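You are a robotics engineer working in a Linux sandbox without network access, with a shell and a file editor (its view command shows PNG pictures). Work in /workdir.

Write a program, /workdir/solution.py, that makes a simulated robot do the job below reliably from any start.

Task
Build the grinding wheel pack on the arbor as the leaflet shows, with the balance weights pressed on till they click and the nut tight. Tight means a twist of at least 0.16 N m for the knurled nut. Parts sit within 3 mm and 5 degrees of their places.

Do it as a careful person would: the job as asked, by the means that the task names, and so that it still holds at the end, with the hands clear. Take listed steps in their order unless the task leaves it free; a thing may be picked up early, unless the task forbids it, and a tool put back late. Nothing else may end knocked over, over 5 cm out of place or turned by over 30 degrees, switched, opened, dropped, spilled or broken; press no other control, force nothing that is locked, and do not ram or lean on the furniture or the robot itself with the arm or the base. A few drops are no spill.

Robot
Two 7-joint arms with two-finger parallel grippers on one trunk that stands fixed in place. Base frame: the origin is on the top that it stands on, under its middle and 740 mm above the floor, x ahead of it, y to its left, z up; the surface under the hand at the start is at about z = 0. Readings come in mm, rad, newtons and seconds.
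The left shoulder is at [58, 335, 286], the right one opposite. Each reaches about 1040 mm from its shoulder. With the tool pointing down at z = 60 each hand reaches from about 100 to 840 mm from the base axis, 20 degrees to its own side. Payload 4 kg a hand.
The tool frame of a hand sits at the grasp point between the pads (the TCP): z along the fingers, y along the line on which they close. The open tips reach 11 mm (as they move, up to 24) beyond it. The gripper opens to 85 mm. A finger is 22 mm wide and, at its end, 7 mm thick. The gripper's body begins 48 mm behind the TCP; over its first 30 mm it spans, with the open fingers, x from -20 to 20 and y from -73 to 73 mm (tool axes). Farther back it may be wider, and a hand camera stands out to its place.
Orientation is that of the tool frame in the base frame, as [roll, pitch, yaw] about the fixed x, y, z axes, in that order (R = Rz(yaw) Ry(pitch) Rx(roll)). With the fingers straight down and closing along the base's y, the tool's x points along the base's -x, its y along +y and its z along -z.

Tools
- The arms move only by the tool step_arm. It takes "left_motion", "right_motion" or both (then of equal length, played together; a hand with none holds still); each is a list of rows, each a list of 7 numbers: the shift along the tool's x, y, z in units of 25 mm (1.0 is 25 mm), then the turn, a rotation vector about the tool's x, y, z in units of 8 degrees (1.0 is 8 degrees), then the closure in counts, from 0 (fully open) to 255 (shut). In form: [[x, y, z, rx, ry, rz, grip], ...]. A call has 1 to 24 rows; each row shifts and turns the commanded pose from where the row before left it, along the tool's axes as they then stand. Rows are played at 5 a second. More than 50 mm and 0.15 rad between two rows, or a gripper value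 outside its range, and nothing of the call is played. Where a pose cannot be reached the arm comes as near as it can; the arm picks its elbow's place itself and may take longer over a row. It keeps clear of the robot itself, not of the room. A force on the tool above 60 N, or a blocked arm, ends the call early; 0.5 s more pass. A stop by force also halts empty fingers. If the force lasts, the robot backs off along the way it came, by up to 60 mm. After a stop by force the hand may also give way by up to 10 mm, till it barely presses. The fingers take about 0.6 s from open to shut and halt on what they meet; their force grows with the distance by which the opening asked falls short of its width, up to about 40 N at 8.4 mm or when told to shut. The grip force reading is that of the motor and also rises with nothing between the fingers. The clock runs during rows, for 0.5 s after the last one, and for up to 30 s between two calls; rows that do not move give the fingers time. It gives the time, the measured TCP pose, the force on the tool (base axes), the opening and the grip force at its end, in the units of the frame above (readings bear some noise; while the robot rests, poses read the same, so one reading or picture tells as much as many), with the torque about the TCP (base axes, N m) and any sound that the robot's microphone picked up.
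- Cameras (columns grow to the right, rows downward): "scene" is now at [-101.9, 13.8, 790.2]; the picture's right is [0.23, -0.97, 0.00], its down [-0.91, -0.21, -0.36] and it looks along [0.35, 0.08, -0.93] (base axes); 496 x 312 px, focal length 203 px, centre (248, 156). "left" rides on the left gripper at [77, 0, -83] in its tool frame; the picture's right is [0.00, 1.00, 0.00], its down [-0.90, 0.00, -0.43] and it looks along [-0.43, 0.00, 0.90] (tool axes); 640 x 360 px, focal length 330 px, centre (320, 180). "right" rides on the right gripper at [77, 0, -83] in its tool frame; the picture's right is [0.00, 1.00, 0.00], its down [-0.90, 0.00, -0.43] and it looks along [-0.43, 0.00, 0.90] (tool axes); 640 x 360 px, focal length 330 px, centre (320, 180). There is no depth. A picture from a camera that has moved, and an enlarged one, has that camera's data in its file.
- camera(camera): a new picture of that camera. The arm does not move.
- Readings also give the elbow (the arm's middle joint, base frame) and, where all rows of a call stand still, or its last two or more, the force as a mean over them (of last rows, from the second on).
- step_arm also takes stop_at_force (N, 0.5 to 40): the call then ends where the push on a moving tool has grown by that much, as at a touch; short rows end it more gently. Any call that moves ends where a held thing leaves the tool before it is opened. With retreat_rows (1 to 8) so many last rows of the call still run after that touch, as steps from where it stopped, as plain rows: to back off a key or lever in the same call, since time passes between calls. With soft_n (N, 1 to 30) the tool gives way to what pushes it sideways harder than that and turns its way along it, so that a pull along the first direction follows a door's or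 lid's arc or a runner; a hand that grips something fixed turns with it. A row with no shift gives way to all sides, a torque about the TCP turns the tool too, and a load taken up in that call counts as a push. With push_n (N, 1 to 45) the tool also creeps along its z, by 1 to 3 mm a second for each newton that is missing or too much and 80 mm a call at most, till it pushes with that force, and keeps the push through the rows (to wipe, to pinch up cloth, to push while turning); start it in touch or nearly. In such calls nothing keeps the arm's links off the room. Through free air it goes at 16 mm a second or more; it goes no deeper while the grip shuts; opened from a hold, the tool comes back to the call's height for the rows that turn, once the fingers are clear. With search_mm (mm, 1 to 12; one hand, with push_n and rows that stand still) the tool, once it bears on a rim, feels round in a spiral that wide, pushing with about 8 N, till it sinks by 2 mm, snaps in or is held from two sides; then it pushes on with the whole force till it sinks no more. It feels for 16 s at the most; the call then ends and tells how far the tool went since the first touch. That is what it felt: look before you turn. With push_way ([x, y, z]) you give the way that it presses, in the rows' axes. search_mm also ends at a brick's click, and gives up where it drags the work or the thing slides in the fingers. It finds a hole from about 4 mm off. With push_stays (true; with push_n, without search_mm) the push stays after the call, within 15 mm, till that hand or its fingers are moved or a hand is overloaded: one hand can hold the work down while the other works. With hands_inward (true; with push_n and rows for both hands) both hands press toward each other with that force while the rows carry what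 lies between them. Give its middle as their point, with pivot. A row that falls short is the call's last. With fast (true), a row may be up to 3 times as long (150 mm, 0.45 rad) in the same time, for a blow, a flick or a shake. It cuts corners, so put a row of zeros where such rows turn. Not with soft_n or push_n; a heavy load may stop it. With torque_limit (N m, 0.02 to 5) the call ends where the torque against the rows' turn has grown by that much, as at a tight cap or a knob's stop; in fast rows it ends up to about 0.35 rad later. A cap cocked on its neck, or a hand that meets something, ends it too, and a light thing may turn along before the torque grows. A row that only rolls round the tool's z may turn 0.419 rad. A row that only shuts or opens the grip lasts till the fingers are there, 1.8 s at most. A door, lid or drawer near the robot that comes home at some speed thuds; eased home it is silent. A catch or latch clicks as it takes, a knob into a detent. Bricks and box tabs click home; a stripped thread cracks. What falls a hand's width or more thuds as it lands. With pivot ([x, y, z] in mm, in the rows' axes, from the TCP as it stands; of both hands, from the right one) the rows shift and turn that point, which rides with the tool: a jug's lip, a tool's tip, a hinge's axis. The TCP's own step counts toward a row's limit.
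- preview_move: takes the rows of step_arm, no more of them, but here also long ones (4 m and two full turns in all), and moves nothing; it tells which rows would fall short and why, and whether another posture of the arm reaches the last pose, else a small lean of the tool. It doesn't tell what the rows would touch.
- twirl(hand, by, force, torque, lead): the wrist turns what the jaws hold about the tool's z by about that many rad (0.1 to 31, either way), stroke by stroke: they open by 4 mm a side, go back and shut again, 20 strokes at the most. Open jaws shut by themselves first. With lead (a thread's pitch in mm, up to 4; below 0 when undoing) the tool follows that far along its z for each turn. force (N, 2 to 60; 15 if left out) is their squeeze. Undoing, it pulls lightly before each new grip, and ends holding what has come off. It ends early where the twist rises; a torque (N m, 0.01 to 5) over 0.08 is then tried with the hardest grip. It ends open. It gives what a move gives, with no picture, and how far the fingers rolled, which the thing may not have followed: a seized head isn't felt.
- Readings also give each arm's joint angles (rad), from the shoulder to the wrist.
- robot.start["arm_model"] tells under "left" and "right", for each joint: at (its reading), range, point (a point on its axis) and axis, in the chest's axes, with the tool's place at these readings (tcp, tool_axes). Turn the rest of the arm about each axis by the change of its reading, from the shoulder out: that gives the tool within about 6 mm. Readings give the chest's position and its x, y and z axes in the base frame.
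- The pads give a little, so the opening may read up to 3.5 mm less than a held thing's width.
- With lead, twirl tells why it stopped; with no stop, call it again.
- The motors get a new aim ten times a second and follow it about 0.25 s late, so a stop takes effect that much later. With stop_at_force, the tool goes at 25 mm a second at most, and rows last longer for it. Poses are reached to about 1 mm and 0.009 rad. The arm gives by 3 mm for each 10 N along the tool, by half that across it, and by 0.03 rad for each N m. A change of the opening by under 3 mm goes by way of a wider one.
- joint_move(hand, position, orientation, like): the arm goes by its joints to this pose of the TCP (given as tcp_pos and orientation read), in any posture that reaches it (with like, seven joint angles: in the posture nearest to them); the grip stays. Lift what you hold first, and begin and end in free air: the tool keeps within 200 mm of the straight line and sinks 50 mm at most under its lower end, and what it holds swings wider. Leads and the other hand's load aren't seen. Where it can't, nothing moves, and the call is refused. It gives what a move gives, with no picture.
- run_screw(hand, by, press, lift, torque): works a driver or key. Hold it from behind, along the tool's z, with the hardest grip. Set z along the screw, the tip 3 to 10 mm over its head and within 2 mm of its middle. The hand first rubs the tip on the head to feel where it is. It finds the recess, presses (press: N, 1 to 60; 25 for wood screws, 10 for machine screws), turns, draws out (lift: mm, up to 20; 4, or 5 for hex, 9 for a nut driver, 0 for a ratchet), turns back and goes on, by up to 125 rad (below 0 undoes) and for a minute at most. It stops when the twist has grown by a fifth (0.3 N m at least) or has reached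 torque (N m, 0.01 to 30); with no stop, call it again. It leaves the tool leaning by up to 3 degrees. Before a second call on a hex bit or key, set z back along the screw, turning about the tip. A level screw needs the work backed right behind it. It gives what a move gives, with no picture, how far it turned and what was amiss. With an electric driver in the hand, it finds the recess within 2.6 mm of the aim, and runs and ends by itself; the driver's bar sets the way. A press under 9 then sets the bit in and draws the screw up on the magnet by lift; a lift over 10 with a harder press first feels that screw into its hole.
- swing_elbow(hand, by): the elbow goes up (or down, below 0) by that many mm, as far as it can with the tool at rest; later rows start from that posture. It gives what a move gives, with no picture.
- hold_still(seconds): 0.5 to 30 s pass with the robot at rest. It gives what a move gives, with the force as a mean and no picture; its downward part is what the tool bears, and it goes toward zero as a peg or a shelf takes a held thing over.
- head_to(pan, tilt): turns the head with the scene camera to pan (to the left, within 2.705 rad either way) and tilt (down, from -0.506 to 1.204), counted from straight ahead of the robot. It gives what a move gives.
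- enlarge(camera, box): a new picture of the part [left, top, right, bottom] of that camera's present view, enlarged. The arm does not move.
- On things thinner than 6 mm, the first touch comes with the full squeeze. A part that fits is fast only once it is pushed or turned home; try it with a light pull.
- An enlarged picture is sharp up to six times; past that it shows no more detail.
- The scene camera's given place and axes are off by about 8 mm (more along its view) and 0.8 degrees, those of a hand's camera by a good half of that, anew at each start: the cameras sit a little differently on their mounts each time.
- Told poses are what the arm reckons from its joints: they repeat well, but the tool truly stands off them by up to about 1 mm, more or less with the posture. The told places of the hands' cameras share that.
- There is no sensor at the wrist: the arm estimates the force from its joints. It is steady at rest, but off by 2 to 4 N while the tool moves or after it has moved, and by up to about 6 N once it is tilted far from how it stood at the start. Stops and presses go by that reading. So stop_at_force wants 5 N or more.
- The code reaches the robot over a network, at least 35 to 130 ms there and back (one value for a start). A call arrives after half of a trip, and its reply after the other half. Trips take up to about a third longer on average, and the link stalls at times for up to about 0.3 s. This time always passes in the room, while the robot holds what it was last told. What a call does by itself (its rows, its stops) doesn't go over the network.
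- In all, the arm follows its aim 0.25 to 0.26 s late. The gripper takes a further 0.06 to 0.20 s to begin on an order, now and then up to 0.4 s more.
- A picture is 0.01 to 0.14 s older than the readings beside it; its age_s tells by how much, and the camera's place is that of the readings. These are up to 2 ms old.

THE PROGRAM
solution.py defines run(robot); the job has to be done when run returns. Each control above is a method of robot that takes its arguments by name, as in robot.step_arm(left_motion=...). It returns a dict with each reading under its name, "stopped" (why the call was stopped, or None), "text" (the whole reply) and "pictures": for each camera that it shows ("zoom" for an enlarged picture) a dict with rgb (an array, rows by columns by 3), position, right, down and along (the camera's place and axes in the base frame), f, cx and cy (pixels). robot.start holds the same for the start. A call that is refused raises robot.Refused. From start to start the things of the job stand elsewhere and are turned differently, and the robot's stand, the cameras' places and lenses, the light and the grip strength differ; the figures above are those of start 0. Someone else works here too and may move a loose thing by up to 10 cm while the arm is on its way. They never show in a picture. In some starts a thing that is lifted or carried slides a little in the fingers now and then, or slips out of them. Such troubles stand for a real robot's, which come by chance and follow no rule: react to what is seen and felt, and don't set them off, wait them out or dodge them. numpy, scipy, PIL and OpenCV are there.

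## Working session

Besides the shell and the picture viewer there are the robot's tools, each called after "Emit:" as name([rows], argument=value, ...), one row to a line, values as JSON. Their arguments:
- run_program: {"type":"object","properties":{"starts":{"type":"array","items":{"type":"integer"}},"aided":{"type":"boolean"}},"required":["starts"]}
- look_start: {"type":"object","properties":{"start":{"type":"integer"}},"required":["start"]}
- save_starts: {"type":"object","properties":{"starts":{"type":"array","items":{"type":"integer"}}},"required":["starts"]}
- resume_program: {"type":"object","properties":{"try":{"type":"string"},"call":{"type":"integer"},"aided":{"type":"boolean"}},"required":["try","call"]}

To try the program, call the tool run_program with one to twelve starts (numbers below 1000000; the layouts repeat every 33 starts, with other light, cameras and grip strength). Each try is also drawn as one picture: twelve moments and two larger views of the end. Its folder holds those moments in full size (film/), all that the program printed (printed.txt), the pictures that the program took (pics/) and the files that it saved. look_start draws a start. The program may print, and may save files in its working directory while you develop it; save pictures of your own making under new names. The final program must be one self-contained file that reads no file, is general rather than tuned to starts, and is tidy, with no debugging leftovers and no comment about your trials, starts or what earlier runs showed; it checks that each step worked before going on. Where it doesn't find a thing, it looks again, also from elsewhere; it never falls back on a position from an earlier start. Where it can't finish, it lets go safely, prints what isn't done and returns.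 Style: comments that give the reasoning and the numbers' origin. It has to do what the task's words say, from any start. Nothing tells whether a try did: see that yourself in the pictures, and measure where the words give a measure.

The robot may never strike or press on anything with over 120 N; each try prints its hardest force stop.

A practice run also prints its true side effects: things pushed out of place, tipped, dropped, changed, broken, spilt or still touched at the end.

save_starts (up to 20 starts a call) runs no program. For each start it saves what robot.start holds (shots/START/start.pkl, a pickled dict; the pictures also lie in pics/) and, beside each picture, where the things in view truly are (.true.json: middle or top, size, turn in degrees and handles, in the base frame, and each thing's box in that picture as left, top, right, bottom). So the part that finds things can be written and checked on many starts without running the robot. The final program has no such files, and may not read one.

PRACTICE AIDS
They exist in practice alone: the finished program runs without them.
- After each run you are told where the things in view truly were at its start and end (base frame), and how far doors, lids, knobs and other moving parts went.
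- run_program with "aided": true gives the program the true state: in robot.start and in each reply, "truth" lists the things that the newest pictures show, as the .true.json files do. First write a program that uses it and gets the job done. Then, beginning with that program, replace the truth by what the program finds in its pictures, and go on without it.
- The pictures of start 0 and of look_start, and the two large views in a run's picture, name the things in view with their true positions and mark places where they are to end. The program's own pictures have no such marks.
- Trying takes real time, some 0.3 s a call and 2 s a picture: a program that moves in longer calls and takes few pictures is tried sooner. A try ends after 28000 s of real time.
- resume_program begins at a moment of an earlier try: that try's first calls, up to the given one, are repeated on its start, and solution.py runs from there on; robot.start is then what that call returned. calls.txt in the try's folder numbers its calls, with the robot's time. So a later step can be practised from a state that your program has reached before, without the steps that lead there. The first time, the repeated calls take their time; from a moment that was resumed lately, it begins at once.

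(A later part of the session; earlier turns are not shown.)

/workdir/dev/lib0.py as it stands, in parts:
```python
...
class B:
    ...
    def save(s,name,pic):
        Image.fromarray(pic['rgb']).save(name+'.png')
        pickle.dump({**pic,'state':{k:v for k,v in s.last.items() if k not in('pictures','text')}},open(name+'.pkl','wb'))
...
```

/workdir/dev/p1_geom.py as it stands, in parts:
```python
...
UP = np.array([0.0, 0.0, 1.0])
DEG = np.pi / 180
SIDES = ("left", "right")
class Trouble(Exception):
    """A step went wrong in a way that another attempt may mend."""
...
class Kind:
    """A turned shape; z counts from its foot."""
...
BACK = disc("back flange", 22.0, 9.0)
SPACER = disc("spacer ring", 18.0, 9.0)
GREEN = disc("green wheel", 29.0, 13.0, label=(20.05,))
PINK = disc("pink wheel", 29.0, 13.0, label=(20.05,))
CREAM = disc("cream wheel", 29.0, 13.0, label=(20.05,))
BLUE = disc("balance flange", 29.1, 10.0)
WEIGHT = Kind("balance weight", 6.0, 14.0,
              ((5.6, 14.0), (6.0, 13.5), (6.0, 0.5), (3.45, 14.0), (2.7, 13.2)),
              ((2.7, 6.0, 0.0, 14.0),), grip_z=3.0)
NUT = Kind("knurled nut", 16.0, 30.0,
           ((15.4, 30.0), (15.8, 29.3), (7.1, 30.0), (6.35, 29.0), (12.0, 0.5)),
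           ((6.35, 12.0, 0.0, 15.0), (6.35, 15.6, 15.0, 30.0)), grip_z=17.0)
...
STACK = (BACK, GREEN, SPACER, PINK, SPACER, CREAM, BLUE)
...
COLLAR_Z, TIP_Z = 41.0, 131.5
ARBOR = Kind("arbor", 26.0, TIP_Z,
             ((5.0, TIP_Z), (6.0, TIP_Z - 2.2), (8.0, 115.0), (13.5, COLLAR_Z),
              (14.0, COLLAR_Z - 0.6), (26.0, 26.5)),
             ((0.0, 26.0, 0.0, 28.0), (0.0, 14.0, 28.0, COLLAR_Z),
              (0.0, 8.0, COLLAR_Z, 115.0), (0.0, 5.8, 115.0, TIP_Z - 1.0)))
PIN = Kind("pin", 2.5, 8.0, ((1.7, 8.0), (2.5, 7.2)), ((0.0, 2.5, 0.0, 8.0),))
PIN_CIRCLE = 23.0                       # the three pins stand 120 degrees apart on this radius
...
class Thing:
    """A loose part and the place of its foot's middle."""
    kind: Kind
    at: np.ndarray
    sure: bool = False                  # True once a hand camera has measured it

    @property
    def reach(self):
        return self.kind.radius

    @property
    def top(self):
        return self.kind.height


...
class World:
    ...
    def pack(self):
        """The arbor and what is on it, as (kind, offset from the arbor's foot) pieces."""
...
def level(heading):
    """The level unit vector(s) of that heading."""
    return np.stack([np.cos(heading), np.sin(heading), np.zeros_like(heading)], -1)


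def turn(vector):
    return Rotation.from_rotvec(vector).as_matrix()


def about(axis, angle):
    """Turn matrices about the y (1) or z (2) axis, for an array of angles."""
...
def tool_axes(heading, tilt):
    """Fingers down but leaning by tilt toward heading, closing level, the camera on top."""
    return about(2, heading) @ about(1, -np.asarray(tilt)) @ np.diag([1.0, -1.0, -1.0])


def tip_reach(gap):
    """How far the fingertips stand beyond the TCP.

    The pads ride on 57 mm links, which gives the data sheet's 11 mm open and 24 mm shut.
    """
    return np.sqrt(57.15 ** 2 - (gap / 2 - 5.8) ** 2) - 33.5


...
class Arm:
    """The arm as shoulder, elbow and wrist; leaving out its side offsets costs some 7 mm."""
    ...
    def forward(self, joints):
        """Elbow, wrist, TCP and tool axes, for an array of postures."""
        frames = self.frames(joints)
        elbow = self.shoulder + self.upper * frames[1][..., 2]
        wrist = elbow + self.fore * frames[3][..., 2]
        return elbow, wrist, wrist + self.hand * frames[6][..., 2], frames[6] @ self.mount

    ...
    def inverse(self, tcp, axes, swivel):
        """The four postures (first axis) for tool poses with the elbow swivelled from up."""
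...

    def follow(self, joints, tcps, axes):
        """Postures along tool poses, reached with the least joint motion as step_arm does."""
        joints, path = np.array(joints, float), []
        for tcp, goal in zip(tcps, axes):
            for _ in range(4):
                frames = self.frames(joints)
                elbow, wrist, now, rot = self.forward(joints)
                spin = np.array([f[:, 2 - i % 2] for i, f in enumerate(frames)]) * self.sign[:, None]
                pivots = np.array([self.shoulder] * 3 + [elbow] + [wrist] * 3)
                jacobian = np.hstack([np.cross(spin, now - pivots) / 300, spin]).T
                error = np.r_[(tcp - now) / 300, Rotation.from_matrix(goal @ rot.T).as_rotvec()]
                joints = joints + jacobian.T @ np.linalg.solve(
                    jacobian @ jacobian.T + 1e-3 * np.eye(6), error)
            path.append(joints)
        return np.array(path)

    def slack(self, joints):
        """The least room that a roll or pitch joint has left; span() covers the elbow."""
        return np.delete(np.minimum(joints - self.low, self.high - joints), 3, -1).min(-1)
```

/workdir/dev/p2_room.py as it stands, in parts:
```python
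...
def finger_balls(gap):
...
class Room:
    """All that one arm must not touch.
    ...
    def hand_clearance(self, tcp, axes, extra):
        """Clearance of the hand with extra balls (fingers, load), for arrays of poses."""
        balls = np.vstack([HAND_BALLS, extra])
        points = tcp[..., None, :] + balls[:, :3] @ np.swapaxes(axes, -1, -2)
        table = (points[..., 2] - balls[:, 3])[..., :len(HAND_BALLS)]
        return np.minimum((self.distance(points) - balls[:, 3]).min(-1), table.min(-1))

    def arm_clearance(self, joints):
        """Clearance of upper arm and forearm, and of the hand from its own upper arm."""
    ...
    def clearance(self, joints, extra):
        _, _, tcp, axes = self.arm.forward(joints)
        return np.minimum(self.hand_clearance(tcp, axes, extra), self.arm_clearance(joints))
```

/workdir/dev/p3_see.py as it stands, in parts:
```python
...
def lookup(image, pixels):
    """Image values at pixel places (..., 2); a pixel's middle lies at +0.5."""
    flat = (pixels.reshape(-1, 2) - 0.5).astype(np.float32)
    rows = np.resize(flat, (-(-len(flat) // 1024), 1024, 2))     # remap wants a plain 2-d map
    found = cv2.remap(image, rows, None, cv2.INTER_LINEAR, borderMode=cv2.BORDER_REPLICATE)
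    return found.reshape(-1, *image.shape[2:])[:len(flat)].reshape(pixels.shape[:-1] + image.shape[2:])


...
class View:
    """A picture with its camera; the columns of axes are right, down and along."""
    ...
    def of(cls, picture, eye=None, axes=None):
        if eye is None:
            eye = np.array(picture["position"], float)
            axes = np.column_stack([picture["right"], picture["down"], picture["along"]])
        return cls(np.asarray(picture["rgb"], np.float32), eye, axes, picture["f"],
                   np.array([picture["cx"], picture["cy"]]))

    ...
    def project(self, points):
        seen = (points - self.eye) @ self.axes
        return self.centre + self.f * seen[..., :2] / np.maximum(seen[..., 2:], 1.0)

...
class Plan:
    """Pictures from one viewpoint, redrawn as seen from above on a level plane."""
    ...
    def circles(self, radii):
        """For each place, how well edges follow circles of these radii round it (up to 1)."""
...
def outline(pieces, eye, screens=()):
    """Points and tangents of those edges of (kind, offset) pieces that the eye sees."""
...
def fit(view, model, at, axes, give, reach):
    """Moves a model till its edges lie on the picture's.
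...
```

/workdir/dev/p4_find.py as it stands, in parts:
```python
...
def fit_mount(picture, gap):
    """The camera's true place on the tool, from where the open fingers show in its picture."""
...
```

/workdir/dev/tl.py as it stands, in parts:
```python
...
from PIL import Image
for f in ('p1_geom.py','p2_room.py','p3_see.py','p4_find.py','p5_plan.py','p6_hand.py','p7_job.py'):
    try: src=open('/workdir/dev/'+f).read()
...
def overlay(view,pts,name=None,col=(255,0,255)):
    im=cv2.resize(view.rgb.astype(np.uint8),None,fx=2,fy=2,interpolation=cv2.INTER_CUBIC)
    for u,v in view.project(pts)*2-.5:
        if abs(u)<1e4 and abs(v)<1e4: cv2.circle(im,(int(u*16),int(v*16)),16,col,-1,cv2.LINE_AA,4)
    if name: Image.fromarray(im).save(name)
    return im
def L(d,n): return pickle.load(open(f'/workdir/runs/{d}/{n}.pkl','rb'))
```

View /workdir/pics/m.png

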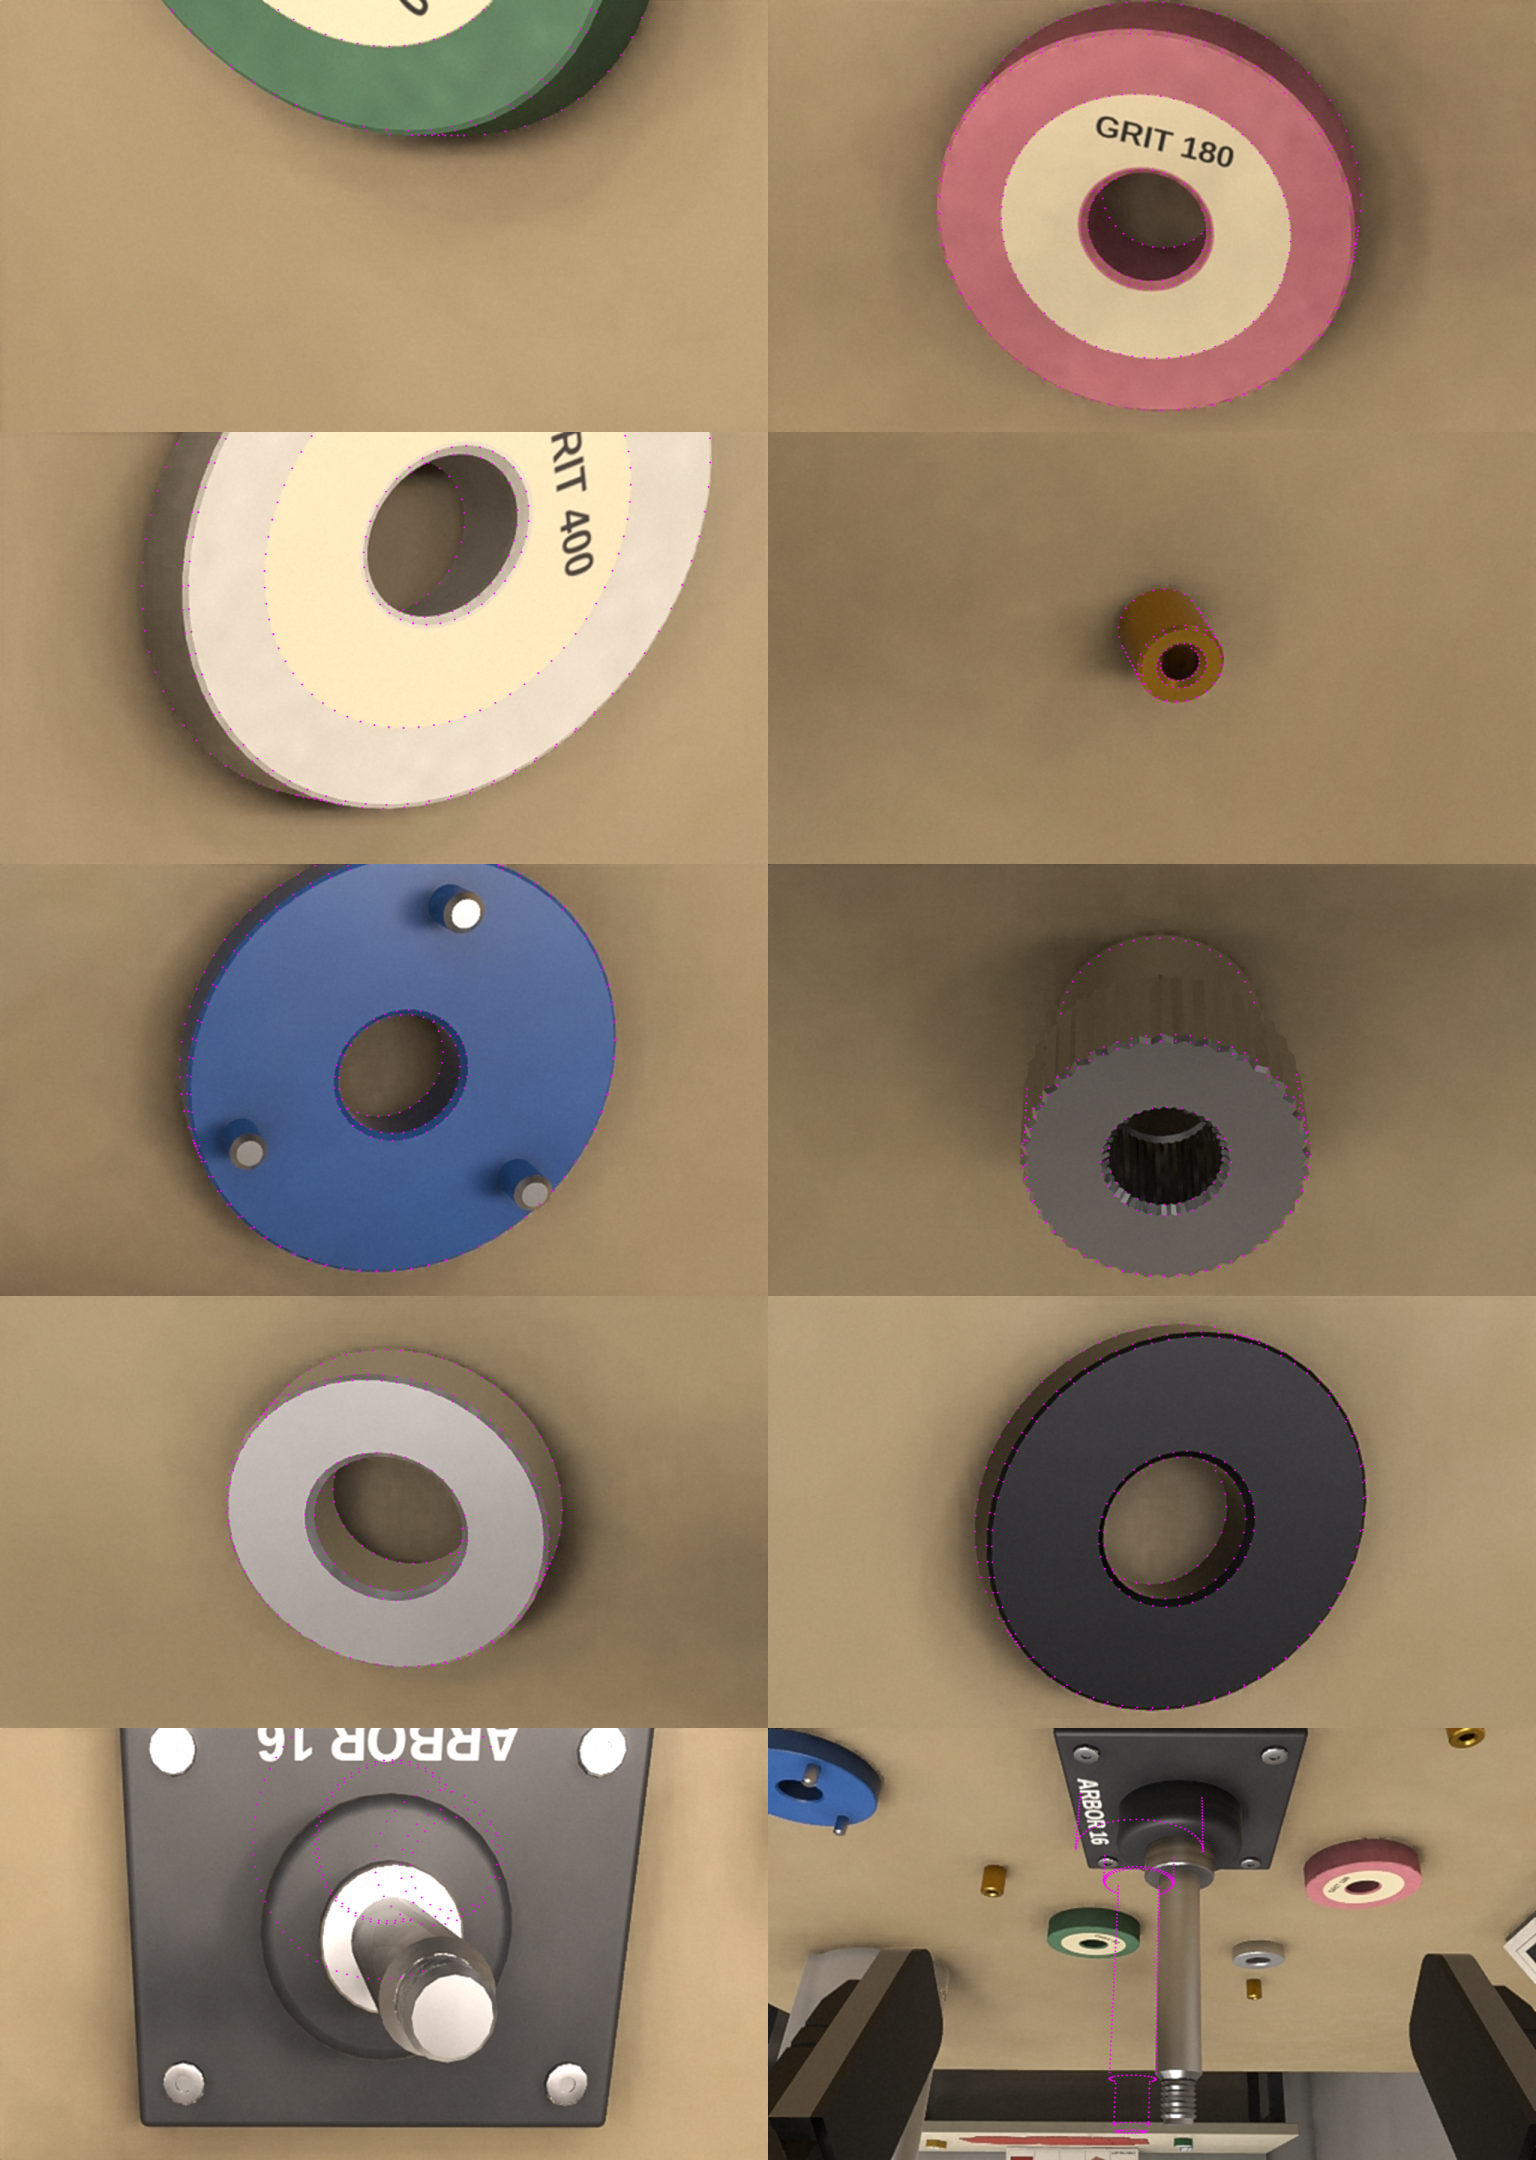

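```bash
cd /workdir/dev; cat > t17.py <<'E'
from tl import *
import time
ims=[]
def V(d,n,m):
    p=L(d,n); st=p['state']; R=Rotation.from_euler('xyz',st['right_orientation']).as_matrix()
    return View.of(p,st['right_tcp_pos']+R@m.at,R@m.axes)
st=pickle.load(open(f'../shots/0/start.pkl','rb')); m=fit_mount(st['pictures']['right'],85.2)
k=Kind("arbor", 26.0, TIP_Z,
             ((5.0, 131.5), (8.0, 115.0), (13.7, 41.0), (14.0, 32.0), (26.0, 25.0), (26.0, 12.0)),
             ((0.0, 26.0, 12.0, 26.0), (0.0, 14.0, 28.0, COLLAR_Z),
              (0.0, 8.0, COLLAR_Z, 115.0), (0.0, 5.6, 115.0, TIP_Z - 1.0)))
for d,n in [('005_start0',n) for n in ('a_arb','e_arb','e_top')]+[('006_start0',f'g{i}') for i in (0,3,6)]:
    v=V(d,n,m)
    model=lambda eye:outline([(k,np.zeros(3))],eye)
    f=max((fit(v,model,np.array((x,y,0),float),np.eye(3),[4,4,1,.003,.003,1e-6],4) for x in (272,277,282) for y in (-82,-78)),key=lambda f:f.support); print(n,f.at,f.support,v.eye)
    ims.append(cv2.resize(overlay(v,f.at+model((v.eye-f.at)@f.axes)[0]@f.axes.T),None,fx=.7,fy=.7,interpolation=cv2.INTER_AREA))
Image.fromarray(np.vstack([np.hstack(ims[i:i+2]) for i in range(0,6,2)])).save('../pics/m.png')
E
python3 t17.py
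```

```text
a_arb [279.78 -80.79   0.51] 0.891640866873065 [ 256.26 -101.33  279.78]
e_arb [272. -82.   0.] 0.0 [ 127.76 -331.81  328.28]
e_top [272. -82.   0.] 0.0 [ 127.76 -331.81  328.28]
g0 [272. -82.   0.] 0.0 [ 168.46 -236.23  173.28]
g3 [272. -82.   0.] 0.0 [ 225.11 -167.31  196.54]
g6 [272. -82.   0.] 0.0 [ 229.33 -312.17  250.32]
```

View /workdir/pics/m.png

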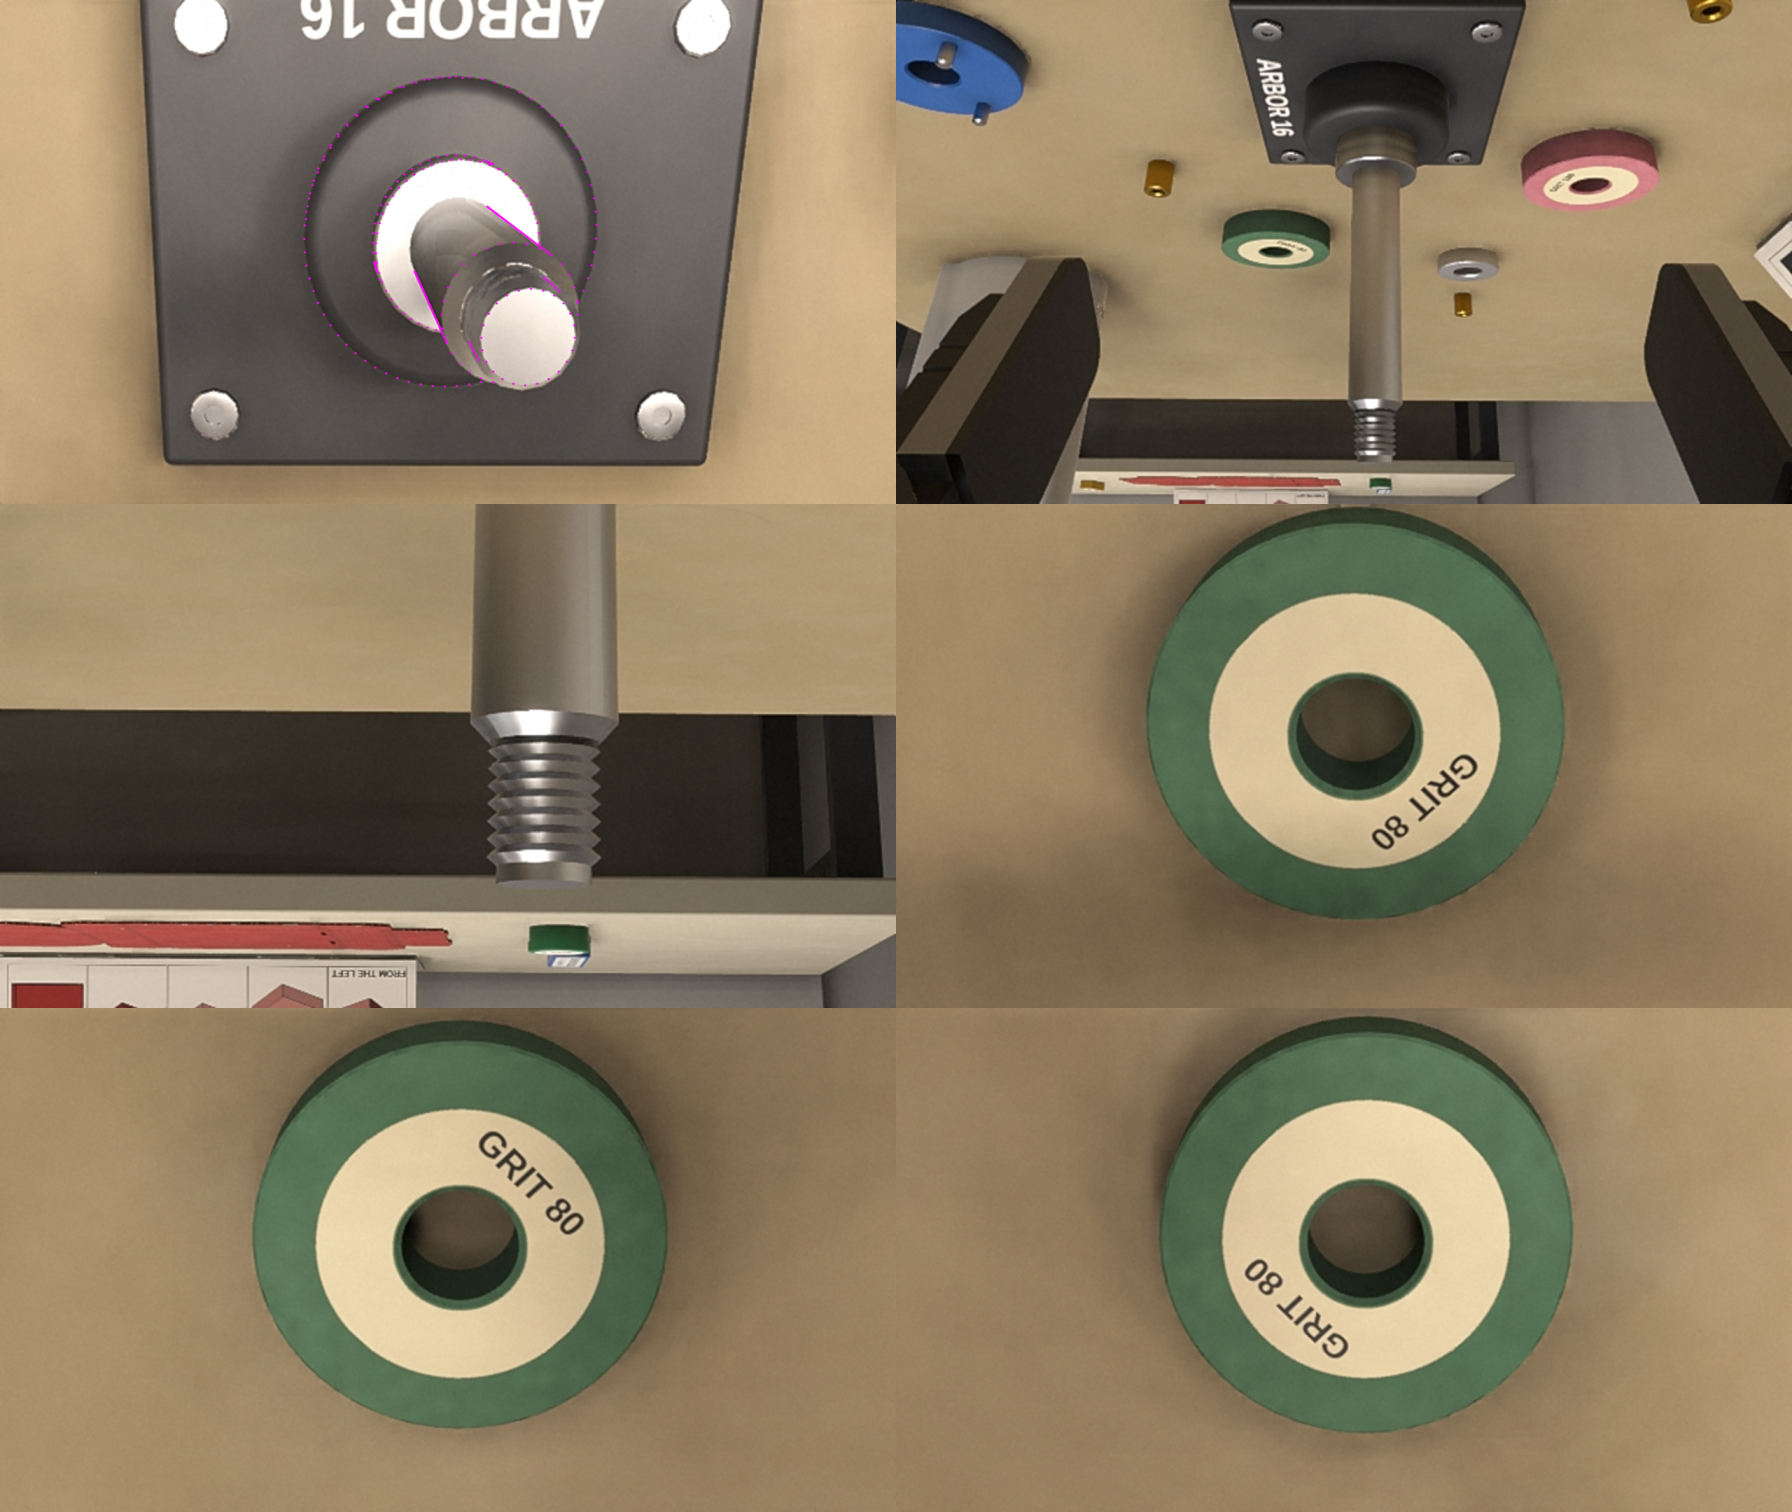

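```bash
cd /workdir/dev; python3 - <<'E'
s=open('p1_geom.py').read()
a=s.index('ARBOR = Kind('); b=s.index('PIN = Kind')
s=s[:a]+'''ARBOR = Kind("arbor", 26.0, TIP_Z,
             ((5.0, TIP_Z), (8.0, 115.0), (13.7, COLLAR_Z), (14.0, 32.0), (26.0, 25.0), (26.0, 12.0)),
             ((0.0, 26.0, 12.0, 26.0), (0.0, 14.0, 28.0, COLLAR_Z),
              (0.0, 8.0, COLLAR_Z, 115.0), (0.0, 5.6, 115.0, TIP_Z - 1.0)))
'''+s[b:]
a=s.index('    def follow('); b=s.index('    def slack')
s=s[:a]+s[b:]
s=s.replace('''    sure: bool = False                  # True once a hand camera has measured it

''','''    sure: bool = False                  # True once a hand camera has measured it
    spin: float = 0.0                   # the balance flange only: heading of one of its pins

    def pieces(self):
        """Its shape as (kind, offset from the foot) pieces."""
        pins = [(PIN, PIN_CIRCLE * level(self.spin + n * 120 * DEG) + BLUE.height * UP) for n in range(3)]
        return [(self.kind, np.zeros(3))] + (pins if self.kind is BLUE else [])

''')
open('p1_geom.py','w').write(s)
E
cat > p5_plan.py <<'E'


# ---------------------------------------------------------------------------------------
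# Planning
# ---------------------------------------------------------------------------------------

HEADINGS = np.arange(24) * 15 * DEG
SWIVELS = np.array([0, -20, 20, -40, 40, -60, 60]) * DEG
PARK = np.array([0.0, 0.05, 0.0, 0.95, 0.0, 1.85, 0.0])    # folded, the hand 580 mm over the table
SPAN = (262.0, 722.0)   # the elbow allows 243 to 735 mm from shoulder to wrist
SPARE_GAP = 14.0        # the fingers open this much wider than a part to go round it


@dataclass
class Load:
    """A part in the fingers: its foot and its axes in the tool frame."""
    thing: Thing
    at: np.ndarray
    axes: np.ndarray

    @classmethod
    def planned(cls, thing, tilt):
        """The grasp at this tilt, with the pads' lowest corner at the kind's grip_z."""
        tip, axes = tip_reach(2 * thing.kind.radius), tool_axes(0.0, tilt).T
        up, corner = axes[:, 2], np.array([-11.0, 0.0, tip])
        # Only the low corner of a leaning pad reaches a flat part, so the part's axis goes there.
        through = np.array([-5.7 * min(1.0, tilt / (25 * DEG)), 0.0, tip - 5.3])
        return cls(thing, through + up * ((corner - through) @ up - thing.kind.grip_z), axes)

    def poses(self, feet, headings):
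        """TCP places and tool axes that stand the part upright on these feet."""
        axes = about(2, headings) @ self.axes.T
        return feet - axes @ self.at, axes

    @property
    def gap(self):
        return 2 * self.thing.kind.radius

    def balls(self):
        kind = self.thing.kind
        middle = self.at + self.axes[:, 2] * kind.height / 2
        return np.vstack([finger_balls(self.gap), [*middle, np.hypot(kind.radius, kind.height / 2)]])


@dataclass
class Options:
    """For each heading of a job at one place: its cost and the posture to begin it in."""
    headings: np.ndarray
    cost: np.ndarray
    joints: np.ndarray

    def best(self):
        i = self.cost.argmin()
        return self.headings[i], self.joints[i]


def rate(room, hand, headings, tcps, axes, gap):
    """Rates going through tool places (step, heading, 3) with these axes (heading, 3, 3)."""
    arm, options = hand.arm, Options(headings, np.full(len(axes), np.inf), np.zeros((len(axes), 7)))
    near = room.hand_clearance(tcps, axes, finger_balls(gap)).min(0)
    span = arm.span(tcps, axes)
    spare = np.minimum(span - SPAN[0], SPAN[1] - span).min(0)
    fits = (near > 1.5) & (spare > 0)
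    for tcp, rot in hand.refused:
        fits &= (np.linalg.norm(tcps - tcp, axis=-1).min(0) > 60) | ((axes * rot).sum((1, 2)) < 2.9)
    if not fits.any():
        return options
    postures = arm.inverse(tcps[:, fits, None], axes[fits, None], SWIVELS)  # branch, step, heading, swivel
    slack = arm.slack(postures).min(1)
    links = room.arm_clearance(postures[0]).min(0)
    smooth = abs(np.diff(postures, axis=1)).max((1, -1)) < 1.2
    first = postures[:, 0]
    # Each margin costs the more the thinner it is; plain postures near the present one are cheap.
    cost = (0.4 / (slack.clip(0) + 0.05) + 30 / (links.clip(0) + 10) + abs(SWIVELS)
            + abs(first) @ [0.1, 0, 0.25, 0, 0.25, 0, 0.15] + 0.2 * abs(first - hand.joints).max(-1))
    cost = np.where((slack > 0.12) & (links > 0) & smooth, cost, np.inf)
    cost, first = (np.moveaxis(a, 1, 0).reshape(fits.sum(), -1, *a.shape[3:]) for a in (cost, first))
    options.cost[fits] = cost.min(1) + 30 / (near[fits] + 2) + 20 / (spare[fits] + 10)
    options.joints[fits] = first[np.arange(len(first)), cost.argmin(1)]
    return options


def route(room, start, goal, extra):
    """Postures that lead from start to goal by straight joint moves, or None."""
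    arm = room.arm
    ends = np.array([start, goal])
    margin = min(15.0, room.clearance(ends, extra).min() - 3)
    lowest = min(120.0, arm.forward(ends)[2][:, 2].min() - 15)

    def free(a, b, samples):
        line = a[..., None, :] + (b - a)[..., None, :] * np.linspace(0, 1, samples)[:, None]
        _, _, tcp, axes = arm.forward(line)
        span = arm.span(tcp, axes)
        return ((room.clearance(line, extra) > margin) & (tcp[..., 2] > lowest) & (span > 250)).all(-1)

    def surely_free(path):
        return all(free(a, b, int(abs(b - a).max() / 0.02) + 3) for a, b in zip(path, path[1:]))

    def length(*path):
        """How far the hand and the elbow travel; sampled, since straight joint moves swing out."""
        line = np.concatenate([np.linspace(a, b, 6) for a, b in zip(path, path[1:])])
        elbow, _, tcp, _ = arm.forward(line)
        steps = [np.linalg.norm(np.diff(p, axis=0), axis=-1).sum(0) for p in (tcp, elbow, line)]
        return steps[0] + 0.3 * steps[1] + 60 * steps[2]

    if surely_free(ends):
        return [goal]
    # Detours: postures strewn round the straight move and toward the parked one, ever wider.
    random = np.random.default_rng(0)
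    for spread in (0.12, 0.25, 0.5):
        share, rise = random.random((2, 300, 1))
        vias = start + (goal - start) * (1.4 * share - 0.2).clip(0, 1)
        vias[:, 1::2] += ((PARK * arm.sign - vias) * rise * 2 * spread)[:, 1::2]
        vias = (vias + random.normal(0, spread, vias.shape)).clip(arm.low + 0.1, arm.high - 0.1)
        vias = vias[room.clearance(vias, extra) > 25]
        starts, goals = np.broadcast_to(start, vias.shape), np.broadcast_to(goal, vias.shape)
        out, back = free(starts, vias, 14), free(vias, goals, 14)
        paths = [[start, via, goal] for via in vias[out & back]]
        if not paths and out.any() and back.any():
            a, b = random.choice(vias[out], 150), random.choice(vias[back], 150)
            paths = [[start, p, q, goal] for p, q, ok in zip(a, b, free(a, b, 14)) if ok]
        for path in sorted(paths, key=lambda path: length(*path))[:20]:
            if surely_free(path):
                return path[1:]
    return None


def legs(arm, start, goal):
    """Splits a straight joint move so that joint_move has no cause to take another way."""
    line = np.linspace(start, goal, 11)
    tcp = arm.forward(line)[2]
    bulge = np.linalg.norm(tcp - np.linspace(tcp[0], tcp[-1], 11), axis=1).max()
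    if bulge < 100 and tcp[:, 2].min() > min(tcp[0, 2], tcp[-1, 2]) - 25 and abs(goal - start).max() < 2:
        return [goal]
    return legs(arm, start, line[5]) + legs(arm, line[5], goal)
E
cat > p6_hand.py <<'E'


# ---------------------------------------------------------------------------------------
# A hand with its arm and camera
# ---------------------------------------------------------------------------------------

class Slipped(Trouble):
    """The part has left the fingers."""


class Link:
    """Passes calls to the robot and keeps its latest readings."""

    def __init__(self, robot):
        self.robot, self.state = robot, robot.start

    def __call__(self, tool, **arguments):
        try:
            reply = getattr(self.robot, tool)(**arguments)
        except self.robot.Refused as refusal:
            raise Trouble(f"{tool} was refused: {refusal}") from None
        if "left_tcp_pos" in reply:
            self.state = reply
        return reply

    def enlarged(self, camera, wide, low, high):
        """The picture of at least the pixel box low to high of that camera's wide view."""
        size = wide.size * np.clip(((high - low) / wide.size).max(), 1 / 6, 1)
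        corner = ((low + high - size) / 2).clip(0, wide.size - size)
        box = [float(v) for v in (*corner, *(corner + size))]
        return self("enlarge", camera=camera, box=box)["pictures"]["zoom"]


class Hand:
    def __init__(self, link, side):
        self.link, self.side = link, side
        self.arm = Arm(link.state["arm_model"][side], link.state["chest position"])
        self.other = None
        self.lens = link.state["pictures"][side]
        self.mount = fit_mount(self.lens, self.gap)
        self.counts = 0
        self.load = None
        self.refused = []       # tool poses that the arm could not take

    tcp = property(lambda self: np.array(self.link.state[self.side + "_tcp_pos"], float))
    joints = property(lambda self: np.array(self.link.state[self.side + "_joint angles"], float))
    force = property(lambda self: np.array(self.link.state[self.side + "_contact_force"], float))
    gap = property(lambda self: float(self.link.state[self.side + "_finger_gap"]))

    @property
    def axes(self):
        return Rotation.from_euler("xyz", self.link.state[self.side + "_orientation"]).as_matrix()

    @property
    def foot(self):
        """Where the foot of the held part is."""
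        return self.tcp + self.axes @ self.load.at

    @property
    def parked(self):
        return np.linalg.norm(self.tcp - self.arm.forward(PARK * self.arm.sign)[2]) < 20

    def act(self, tool, **arguments):
        reply = self.link(tool, **arguments)
        # The pads give by up to 3.5 mm; a smaller opening than that means empty fingers.
        if self.load and self.gap < self.load.gap - 5:
            name, self.load = self.load.thing.kind.name, None
            raise Slipped(f"the {name} slipped out of the fingers")
        return reply

    def rows(self, rows, **options):
        rows = [[*(float(v) for v in row), self.counts] for row in rows]
        return self.act("step_arm", **{self.side + "_motion": rows}, **options)

    def rest(self, count=3, **options):
        return self.rows(np.zeros((count, 6)), **options)

    def move(self, tcp, axes=None, step=20.0, **options):
        """Goes in a straight line, step mm to a row; tells whether it met something."""
        start, shift = self.axes, tcp - self.tcp
        spin = np.zeros(3) if axes is None else Rotation.from_matrix(start.T @ axes).as_rotvec()
        n = int(max(np.linalg.norm(shift) / step, np.linalg.norm(spin) / 0.1)) + 1
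        rows = [[*(shift / n @ start @ turn(spin * i / n) / 25), *(spin / n / (8 * DEG))] for i in range(n)]
        for i in range(0, n, 24):
            if self.rows(rows[i:i + 24], **options)["stopped"]:
                return True
        return False

    def go(self, tcp, axes=None, step=20.0):
        """A move through free air, which has to arrive."""
        if self.move(tcp, axes, step) or np.linalg.norm(self.tcp - tcp) > 5:
            self.refused.append((tcp, self.axes if axes is None else axes))
            raise Trouble(f"the {self.side} hand did not get where it was sent")

    def open_to(self, gap):
        self.counts = int(np.clip(round(255 * (1 - gap / 85)), 0, 255))
        self.rest(1)

    def travel(self, room, goal):
        path = route(room, self.joints, goal, self.load.balls() if self.load else finger_balls(self.gap))
        if path is None:
            self.refused.append(self.arm.forward(goal)[2:])
            raise Trouble(f"the {self.side} arm has no free way")
        for via in path:
            for joints in legs(self.arm, self.joints, via):
                _, _, tcp, axes = self.arm.forward(joints)
                reply = self.act("joint_move", hand=self.side, position=tcp.tolist(), like=joints.tolist(),
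                                 orientation=Rotation.from_matrix(axes).as_euler("xyz").tolist())
                if reply["stopped"]:
                    raise Trouble(f"the {self.side} arm was stopped: {reply['stopped']}")

    def view(self, points=None, border=6.0):
        """A picture, enlarged round the points with a border of so many mm if they are given."""
        eye, axes = self.tcp + self.axes @ self.mount.at, self.axes @ self.mount.axes
        if points is None:
            return View.of(self.link("camera", camera=self.side)["pictures"][self.side], eye, axes)
        wide = View.of(self.lens, eye, axes)
        pixels = wide.project(points)
        # The enlarged part is cut by the true camera, so the calibrated pose finds the box.
        extra = border * wide.f / np.linalg.norm(points - eye, axis=1).min()
        return View.of(self.link.enlarged(self.side, wide, pixels.min(0) - extra, pixels.max(0) + extra), eye, axes)

    def measure(self, pieces, at, axes, give, reach, screens=(), view=None):
        """Fits pieces that are expected at this pose, in a picture enlarged round them."""
        def model(eye):
            return outline(pieces, eye, screens)

        if view is None:
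            eye = self.tcp + self.axes @ self.mount.at
            view = self.view(at + model((eye - at) @ axes)[0] @ axes.T, reach + 2)
        return fit(view, model, at, axes, give, reach)
E
cat > p9_debug.py <<'E'


# ---- development only ----
import pickle as _pk
from PIL import Image as _Im
np.set_printoptions(precision=2, suppress=True, linewidth=200)
_fit0, _call0, _n = fit, Link.__call__, [0]
def fit(view, model, at, axes, give, reach):
    f = _fit0(view, model, at, axes, give, reach)
    if np.any(view.eye):
        _n[0] += 1
        im = view.rgb.astype(np.uint8).copy()
        for u, v in view.project(f.at + model((view.eye - f.at) @ f.axes)[0] @ f.axes.T) - .5:
            if abs(u) < 1e4 and abs(v) < 1e4: cv2.circle(im, (int(u * 16), int(v * 16)), 6, (255, 0, 255), -1, cv2.LINE_AA, 4)
        cv2.putText(im, f"{_n[0]} {f.support:.2f}", (5, 22), 0, .7, (255, 255, 0), 2)
        _Im.fromarray(im).save(f"fit{_n[0]:03d}.jpg", quality=88)
        _pk.dump(dict(rgb=view.rgb.astype(np.uint8), eye=view.eye, axes=view.axes, f=view.f, centre=view.centre, at=at, rot=axes, give=give, reach=reach), open(f"fit{_n[0]:03d}.pkl", "wb"))
        print(f"   fit{_n[0]:03d} sup {f.support:.2f} at {f.at} moved {f.at - at} turned {Rotation.from_matrix(axes.T @ f.axes).as_rotvec() / DEG}")
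    return f
def _call(self, tool, **a):
    r = _call0(self, tool, **a)
    _n.append(0)
    h = a.get('hand') or ('left' if 'left_motion' in a else 'right' if 'right_motion' in a else None)
    if h:
        known = ('left', 'right', 'chest', 'head', 'pict', 'truth', 'text', 'time')
        opts = {k: v for k, v in a.items() if k not in ('hand', 'left_motion', 'right_motion', 'position', 'orientation', 'like')}
        print(f"  #{len(_n) - 1} {r['time_s']} {tool} {h[0]} {opts or ''} {r[h + '_tcp_pos']} F{r[h + '_contact_force']} gap {r[h + '_finger_gap']}/{r[h + '_grasp_force']}",
              {k: v for k, v in r.items() if not k.startswith(known) and v} or '',
              f"dq {abs(np.array(r[h + '_joint angles']) - a['like']).max():.2f}" if 'like' in a else '')
    return r
Link.__call__ = _call
E
cat > x1.py <<'E'

def look_pose(load, target, headings):
    return target * (1, 1, 0) + (TIP_Z + 12) * UP - (load.gap / 2 + 26) * level(headings)

def pins_angle(view, at):
    plan = Plan([view], at, 30, at[2] + 18, 0.25)
    score = plan.circles((1.7, 2.5))
    angles = np.arange(360) * DEG
    ring = lookup(score, (at + PIN_CIRCLE * level(angles) - plan.points[0, 0])[:, :2] / plan.step + 0.5)
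    return angles[ring.reshape(3, 120).sum(0).argmax()]

def run(robot):
    link = Link(robot); H = [Hand(link, s) for s in SIDES]; H[0].other, H[1].other = H[1], H[0]
    W = World(arbor=np.array([279.8, -80.8, 0]), arbor_sure=True, front=np.pi, leaflet=(579, -46, 0.05))
    W.loose = [Thing(k, np.array([*p, 0.])) for k, p in ((BACK, (197, 364)), (GREEN, (227, -240)), (SPACER, (300, 132)), (PINK, (374, -151)), (SPACER, (335, -284)), (CREAM, (252, 37)), (BLUE, (126, -67)), (WEIGHT, (379, -24)), (NUT, (334, 207)))]
    def room(h, **k): return Room(W, h, PARK * h.other.arm.sign, **k)
    for h in H: h.go(h.tcp + 75 * UP)
    for h in H: h.travel(Room(W, h, h.other.joints), PARK * h.arm.sign)
    for kind in STACK:
        thing = next(t for t in W.loose if t.kind is kind); plans = []
        seat = W.arbor + W.stack_top * UP
        def places(h, load, headings):
            feet = np.stack(np.broadcast_arrays(look_pose(load, seat, headings), W.arbor + TIP_Z * UP, seat))
            return rate(room(h, floor=seat[2]), h, headings, *load.poses(feet, headings), load.gap + SPARE_GAP)
        for h in H:
            tilt = 35 * DEG
            load = Load.planned(thing, tilt); tcp, axes = load.poses(thing.at, HEADINGS)
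            pk = rate(room(h, but=thing), h, HEADINGS, np.stack([tcp - 60 * axes[..., 2] + 25 * UP, tcp + 20 * UP, tcp]), axes, load.gap + SPARE_GAP)
            pl = places(h, load, HEADINGS)
            plans.append((pk.cost.min() + pl.cost.min() + h.parked, h, load, pk))
        cost, h, load, pk = min(plans, key=lambda p: p[0]); heading, q = pk.best()
        print(kind.name, h.side, [p[0] for p in plans], heading / DEG, q)
        if not h.other.parked: h.other.travel(Room(W, h.other, h.joints), PARK * h.other.arm.sign)
        h.travel(room(h), q)
        h.open_to(load.gap + SPARE_GAP)
        f = h.measure([(kind, np.zeros(3))], thing.at, np.eye(3), [8, 8, 1, .002, .002, 1e-6], 10)
        thing.at = f.at * (1, 1, 0)
        if kind is BLUE:
            thing.spin = pins_angle(h.view(f.at + 30 * level(HEADINGS) + 10 * UP), f.at) - heading
        tcp, axes = load.poses(thing.at, heading)
        h.go(tcp + 20 * UP, axes)
        h.move(tcp, stop_at_force=8)
        h.open_to(load.gap - 9); h.load = load; W.loose.remove(thing)
        h.go(h.tcp + 60 * UP)
        def in_hand():
            f = h.measure(thing.pieces(), h.foot, h.axes @ load.axes, [3, 1, 2, .01, .08, .1 if kind is BLUE else 1e-6], 6)
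            load.at, load.axes = (f.at - h.tcp) @ h.axes, h.axes.T @ f.axes
        in_hand()
        pl = places(h, load, W.front - thing.spin + np.arange(3) * 120 * DEG if kind is BLUE else HEADINGS); heading, q = pl.best()
        print(' place', heading / DEG, q, pl.cost.min())
        h.travel(room(h), q)
        in_hand()
        f = h.measure(W.pack(), W.arbor, np.eye(3), [3, 3, 1, .003, .003, 1e-6], 4, screens=[(kind, h.foot - W.arbor)])
        tip = f.at + f.axes[:, 2] * 120; tip[2] = 0
        tcp, axes = load.poses(tip + (TIP_Z + 5) * UP, heading)
        h.go(tcp, axes)
        print(' off', h.foot - tip, (h.axes @ load.axes)[:, 2] / DEG)
        h.rest()
        h.measure(thing.pieces(), h.foot, h.axes @ load.axes, [3, 1, 2, .01, .08, 1e-6], 6)
        met = h.move(h.tcp + (seat[2] - 3 - h.foot[2]) * UP, stop_at_force=10)
        print(' seated', met, h.foot - tip, 'want', seat[2]); h.rest()
        h.measure(thing.pieces(), h.foot, h.axes @ load.axes, [3, 1, 2, .01, .08, 1e-6], 6)
        h.load = None; h.open_to(load.gap + SPARE_GAP)
        W.built.append(kind)
        if kind is BLUE: W.pin_angle = heading + thing.spin
        h.go(h.tcp + (TIP_Z + 30 - seat[2]) * UP)
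        h.measure(W.pack(), W.arbor, np.eye(3), [3, 3, 1, .003, .003, 1e-6], 4)
    print(W.pin_angle, h.side)
E
cat > mk.sh <<'E'
#!/bin/bash
# mk.sh last-part [nodebug]
cd /workdir/dev
cat p1_geom.py p2_room.py p3_see.py p4_find.py p5_plan.py p6_hand.py $1 > ../solution.py
[ -z "$2" ] && cat p9_debug.py >> ../solution.py
python3 -m pyflakes ../solution.py 2>/dev/null; python3 -c "import ast;ast.parse(open('/workdir/solution.py').read())"
E
chmod +x mk.sh; ./mk.sh x1.py
cat > t18.py <<'E'
from tl import *
st=pickle.load(open('../shots/0/start.pkl','rb'))
a=Arm(st['arm_model']['right'],st['chest position'])
ax=tool_axes(HEADINGS,.6); tcp=np.array([400,-100,100.])+np.zeros((2,24,3))
P=a.inverse(tcp[:,:,None],ax[:,None],SWIVELS); print(P.shape)
e,w,t,R=a.forward(P); print(abs(t-tcp[0,0]).max(),abs(R-ax[:,None]).max()); print(P[:,0,0,0])
E
python3 t18.py
```

```text
(4, 2, 24, 7, 7)
5.400124791776761e-13 1.7763568394002505e-15
[[ 0.95  0.49 -0.    2.38  1.77  0.49 -2.64]
 [ 0.95  0.49 -0.    2.38 -1.38 -0.49  0.5 ]
 [-2.19 -0.49  3.14  2.38  1.77  0.49 -2.64]
 [-2.19 -0.49  3.14  2.38 -1.38 -0.49  0.5 ]]
```

Emit:
run_program(starts=[0])

```text
start 0: the program crashed; ended at 159 s after 116 calls; force stops 0; side effects: none; picture: runs/010_start0/film.png
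truly, at the start (base frame, mm): back flange middle [197.0, 364.0, 5.0], turned -98.0 degrees; abrasive wheel middle [227.0, -240.0, 7.0], turned -45.0 degrees; spacer ring middle [300.0, 132.0, 5.0], turned 167.0 degrees; abrasive wheel middle [374.0, -151.0, 7.0], turned 75.0 degrees; spacer ring middle [335.0, -284.0, 5.0], turned -167.0 degrees; abrasive wheel middle [252.0, 37.0, 7.0], turned 21.0 degrees; balance flange middle [126.0, -67.0, 9.0], turned 22.0 degrees; balance weight middle [379.0, -24.0, 7.0], turned 85.0 degrees; knurled nut middle [334.0, 207.0, 15.0], turned -123.0 degrees; leaflet middle [579.0, -46.0, 133.0], turned -87.0 degrees
truly, at the end (base frame, mm): abrasive wheel middle [280.0, -80.0, 58.0], turned -61.0 degrees; abrasive wheel middle [280.0, -80.0, 80.0], turned 75.0 degrees; spacer ring middle [280.0, -80.0, 91.0], turned -168.0 degrees; abrasive wheel middle [226.0, 101.0, 7.0], turned 20.0 degrees; balance flange middle [126.0, -67.0, 9.0], turned 22.0 degrees; balance weight middle [379.0, -24.0, 7.0], turned 85.0 degrees; balance weight middle [182.0, -159.0, 7.0], turned -150.0 degrees; knurled nut middle [334.0, 207.0, 15.0], turned -123.0 degrees; leaflet middle [579.0, -46.0, 133.0], turned -87.0 degrees
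 (right hand): the force on the tool changed by as much as was asked; the commanded pose now lies on the row's line, as far along as the tool got", 'stopped in row 3 (right hand)': "the force on the tool changed by as much as was asked; the commanded pose now lies on the row's line, as far along as the tool got"} 
 seated True [ 0.04 -0.42 86.16] want 85.0
  #105 146.9 step_arm r  [284.4, -85.2, 112.5] F[1.4, 0.0, 0.0] gap 36.0/39.3  
   fit034 sup 0.69 at [280.45 -81.32  87.06] moved [0.07 0.09 0.89] turned [-0.38 -0.79 -0.  ]
  #107 148.0 step_arm r  [284.4, -85.2, 112.4] F[1.2, 0.2, -0.6] gap 50.4/0.0  
  #108 149.3 step_arm r  [284.4, -85.6, 189.2] F[0.7, 0.5, -0.1] gap 50.4/0.1  
   fit035 sup 0.71 at [279.92 -80.93   1.9 ] moved [ 0.12 -0.13  1.9 ] turned [ 0.03  0.15 -0.  ]
cream wheel right [np.float64(7.037571239899167), np.float64(6.637748316563572)] 210.0 [ 0.7   1.   -0.42  1.2   0.06  1.54  2.61]
  #110 152.6 joint_move r  [284.3, 55.7, 96.9] F[1.0, 0.1, 0.0] gap 50.4/0.1  dq 0.02
  #111 153.7 step_arm r  [284.4, 55.7, 97.0] F[0.7, -0.6, -0.3] gap 72.5/0.1  
   fit036 sup 0.67 at [253.42  36.18   1.5 ] moved [ 1.42 -0.82  1.5 ] turned [-0.01  0.   -0.  ]
  #113 155.2 step_arm r  [255.9, 37.7, 43.4] F[0.4, -0.7, 1.1] gap 72.5/0.1  
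  #114 156.5 step_arm r {'stop_at_force': 8} [256.5, 37.8, 24.4] F[0.2, -2.3, 3.8] gap 72.7/0.4  
  #115 157.5 step_arm r  [256.8, 38.2, 23.7] F[1.4, -0.7, 1.1] gap 48.7/0.1  
  #116 158.8 step_arm r  [256.3, 37.9, 82.9] F[0.7, -0.4, 0.9] gap 48.7/0.1  
Traceback (most recent call last):
  File "solution.py", line 903, in run
    h.go(h.tcp + 60 * UP)
    ~~~~^^^^^^^^^^^^^^^^^
  File "solution.py", line 819, in go
    if self.move(tcp, axes, step) or np.linalg.norm(self.tcp - tcp) > 5:
       ~~~~~~~~~^^^^^^^^^^^^^^^^^
  File "solution.py", line 813, in move
    if self.rows(rows[i:i + 24], **options)["stopped"]:
       ~~~~~~~~~^^^^^^^^^^^^^^^^^^^^^^^^^^^
  File "solution.py", line 801, in rows
    return self.act("step_arm", **{self.side + "_motion": rows}, **options)
           ~~~~~~~~^^^^^^^^^^^^^^^^^^^^^^^^^^^^^^^^^^^^^^^^^^^^^^^^^^^^^^^^
  File "solution.py", line 796, in act
    raise Slipped(f"the {name} slipped out of the fingers")
<run_path>.Slipped: the cream wheel slipped out of the fingers
```

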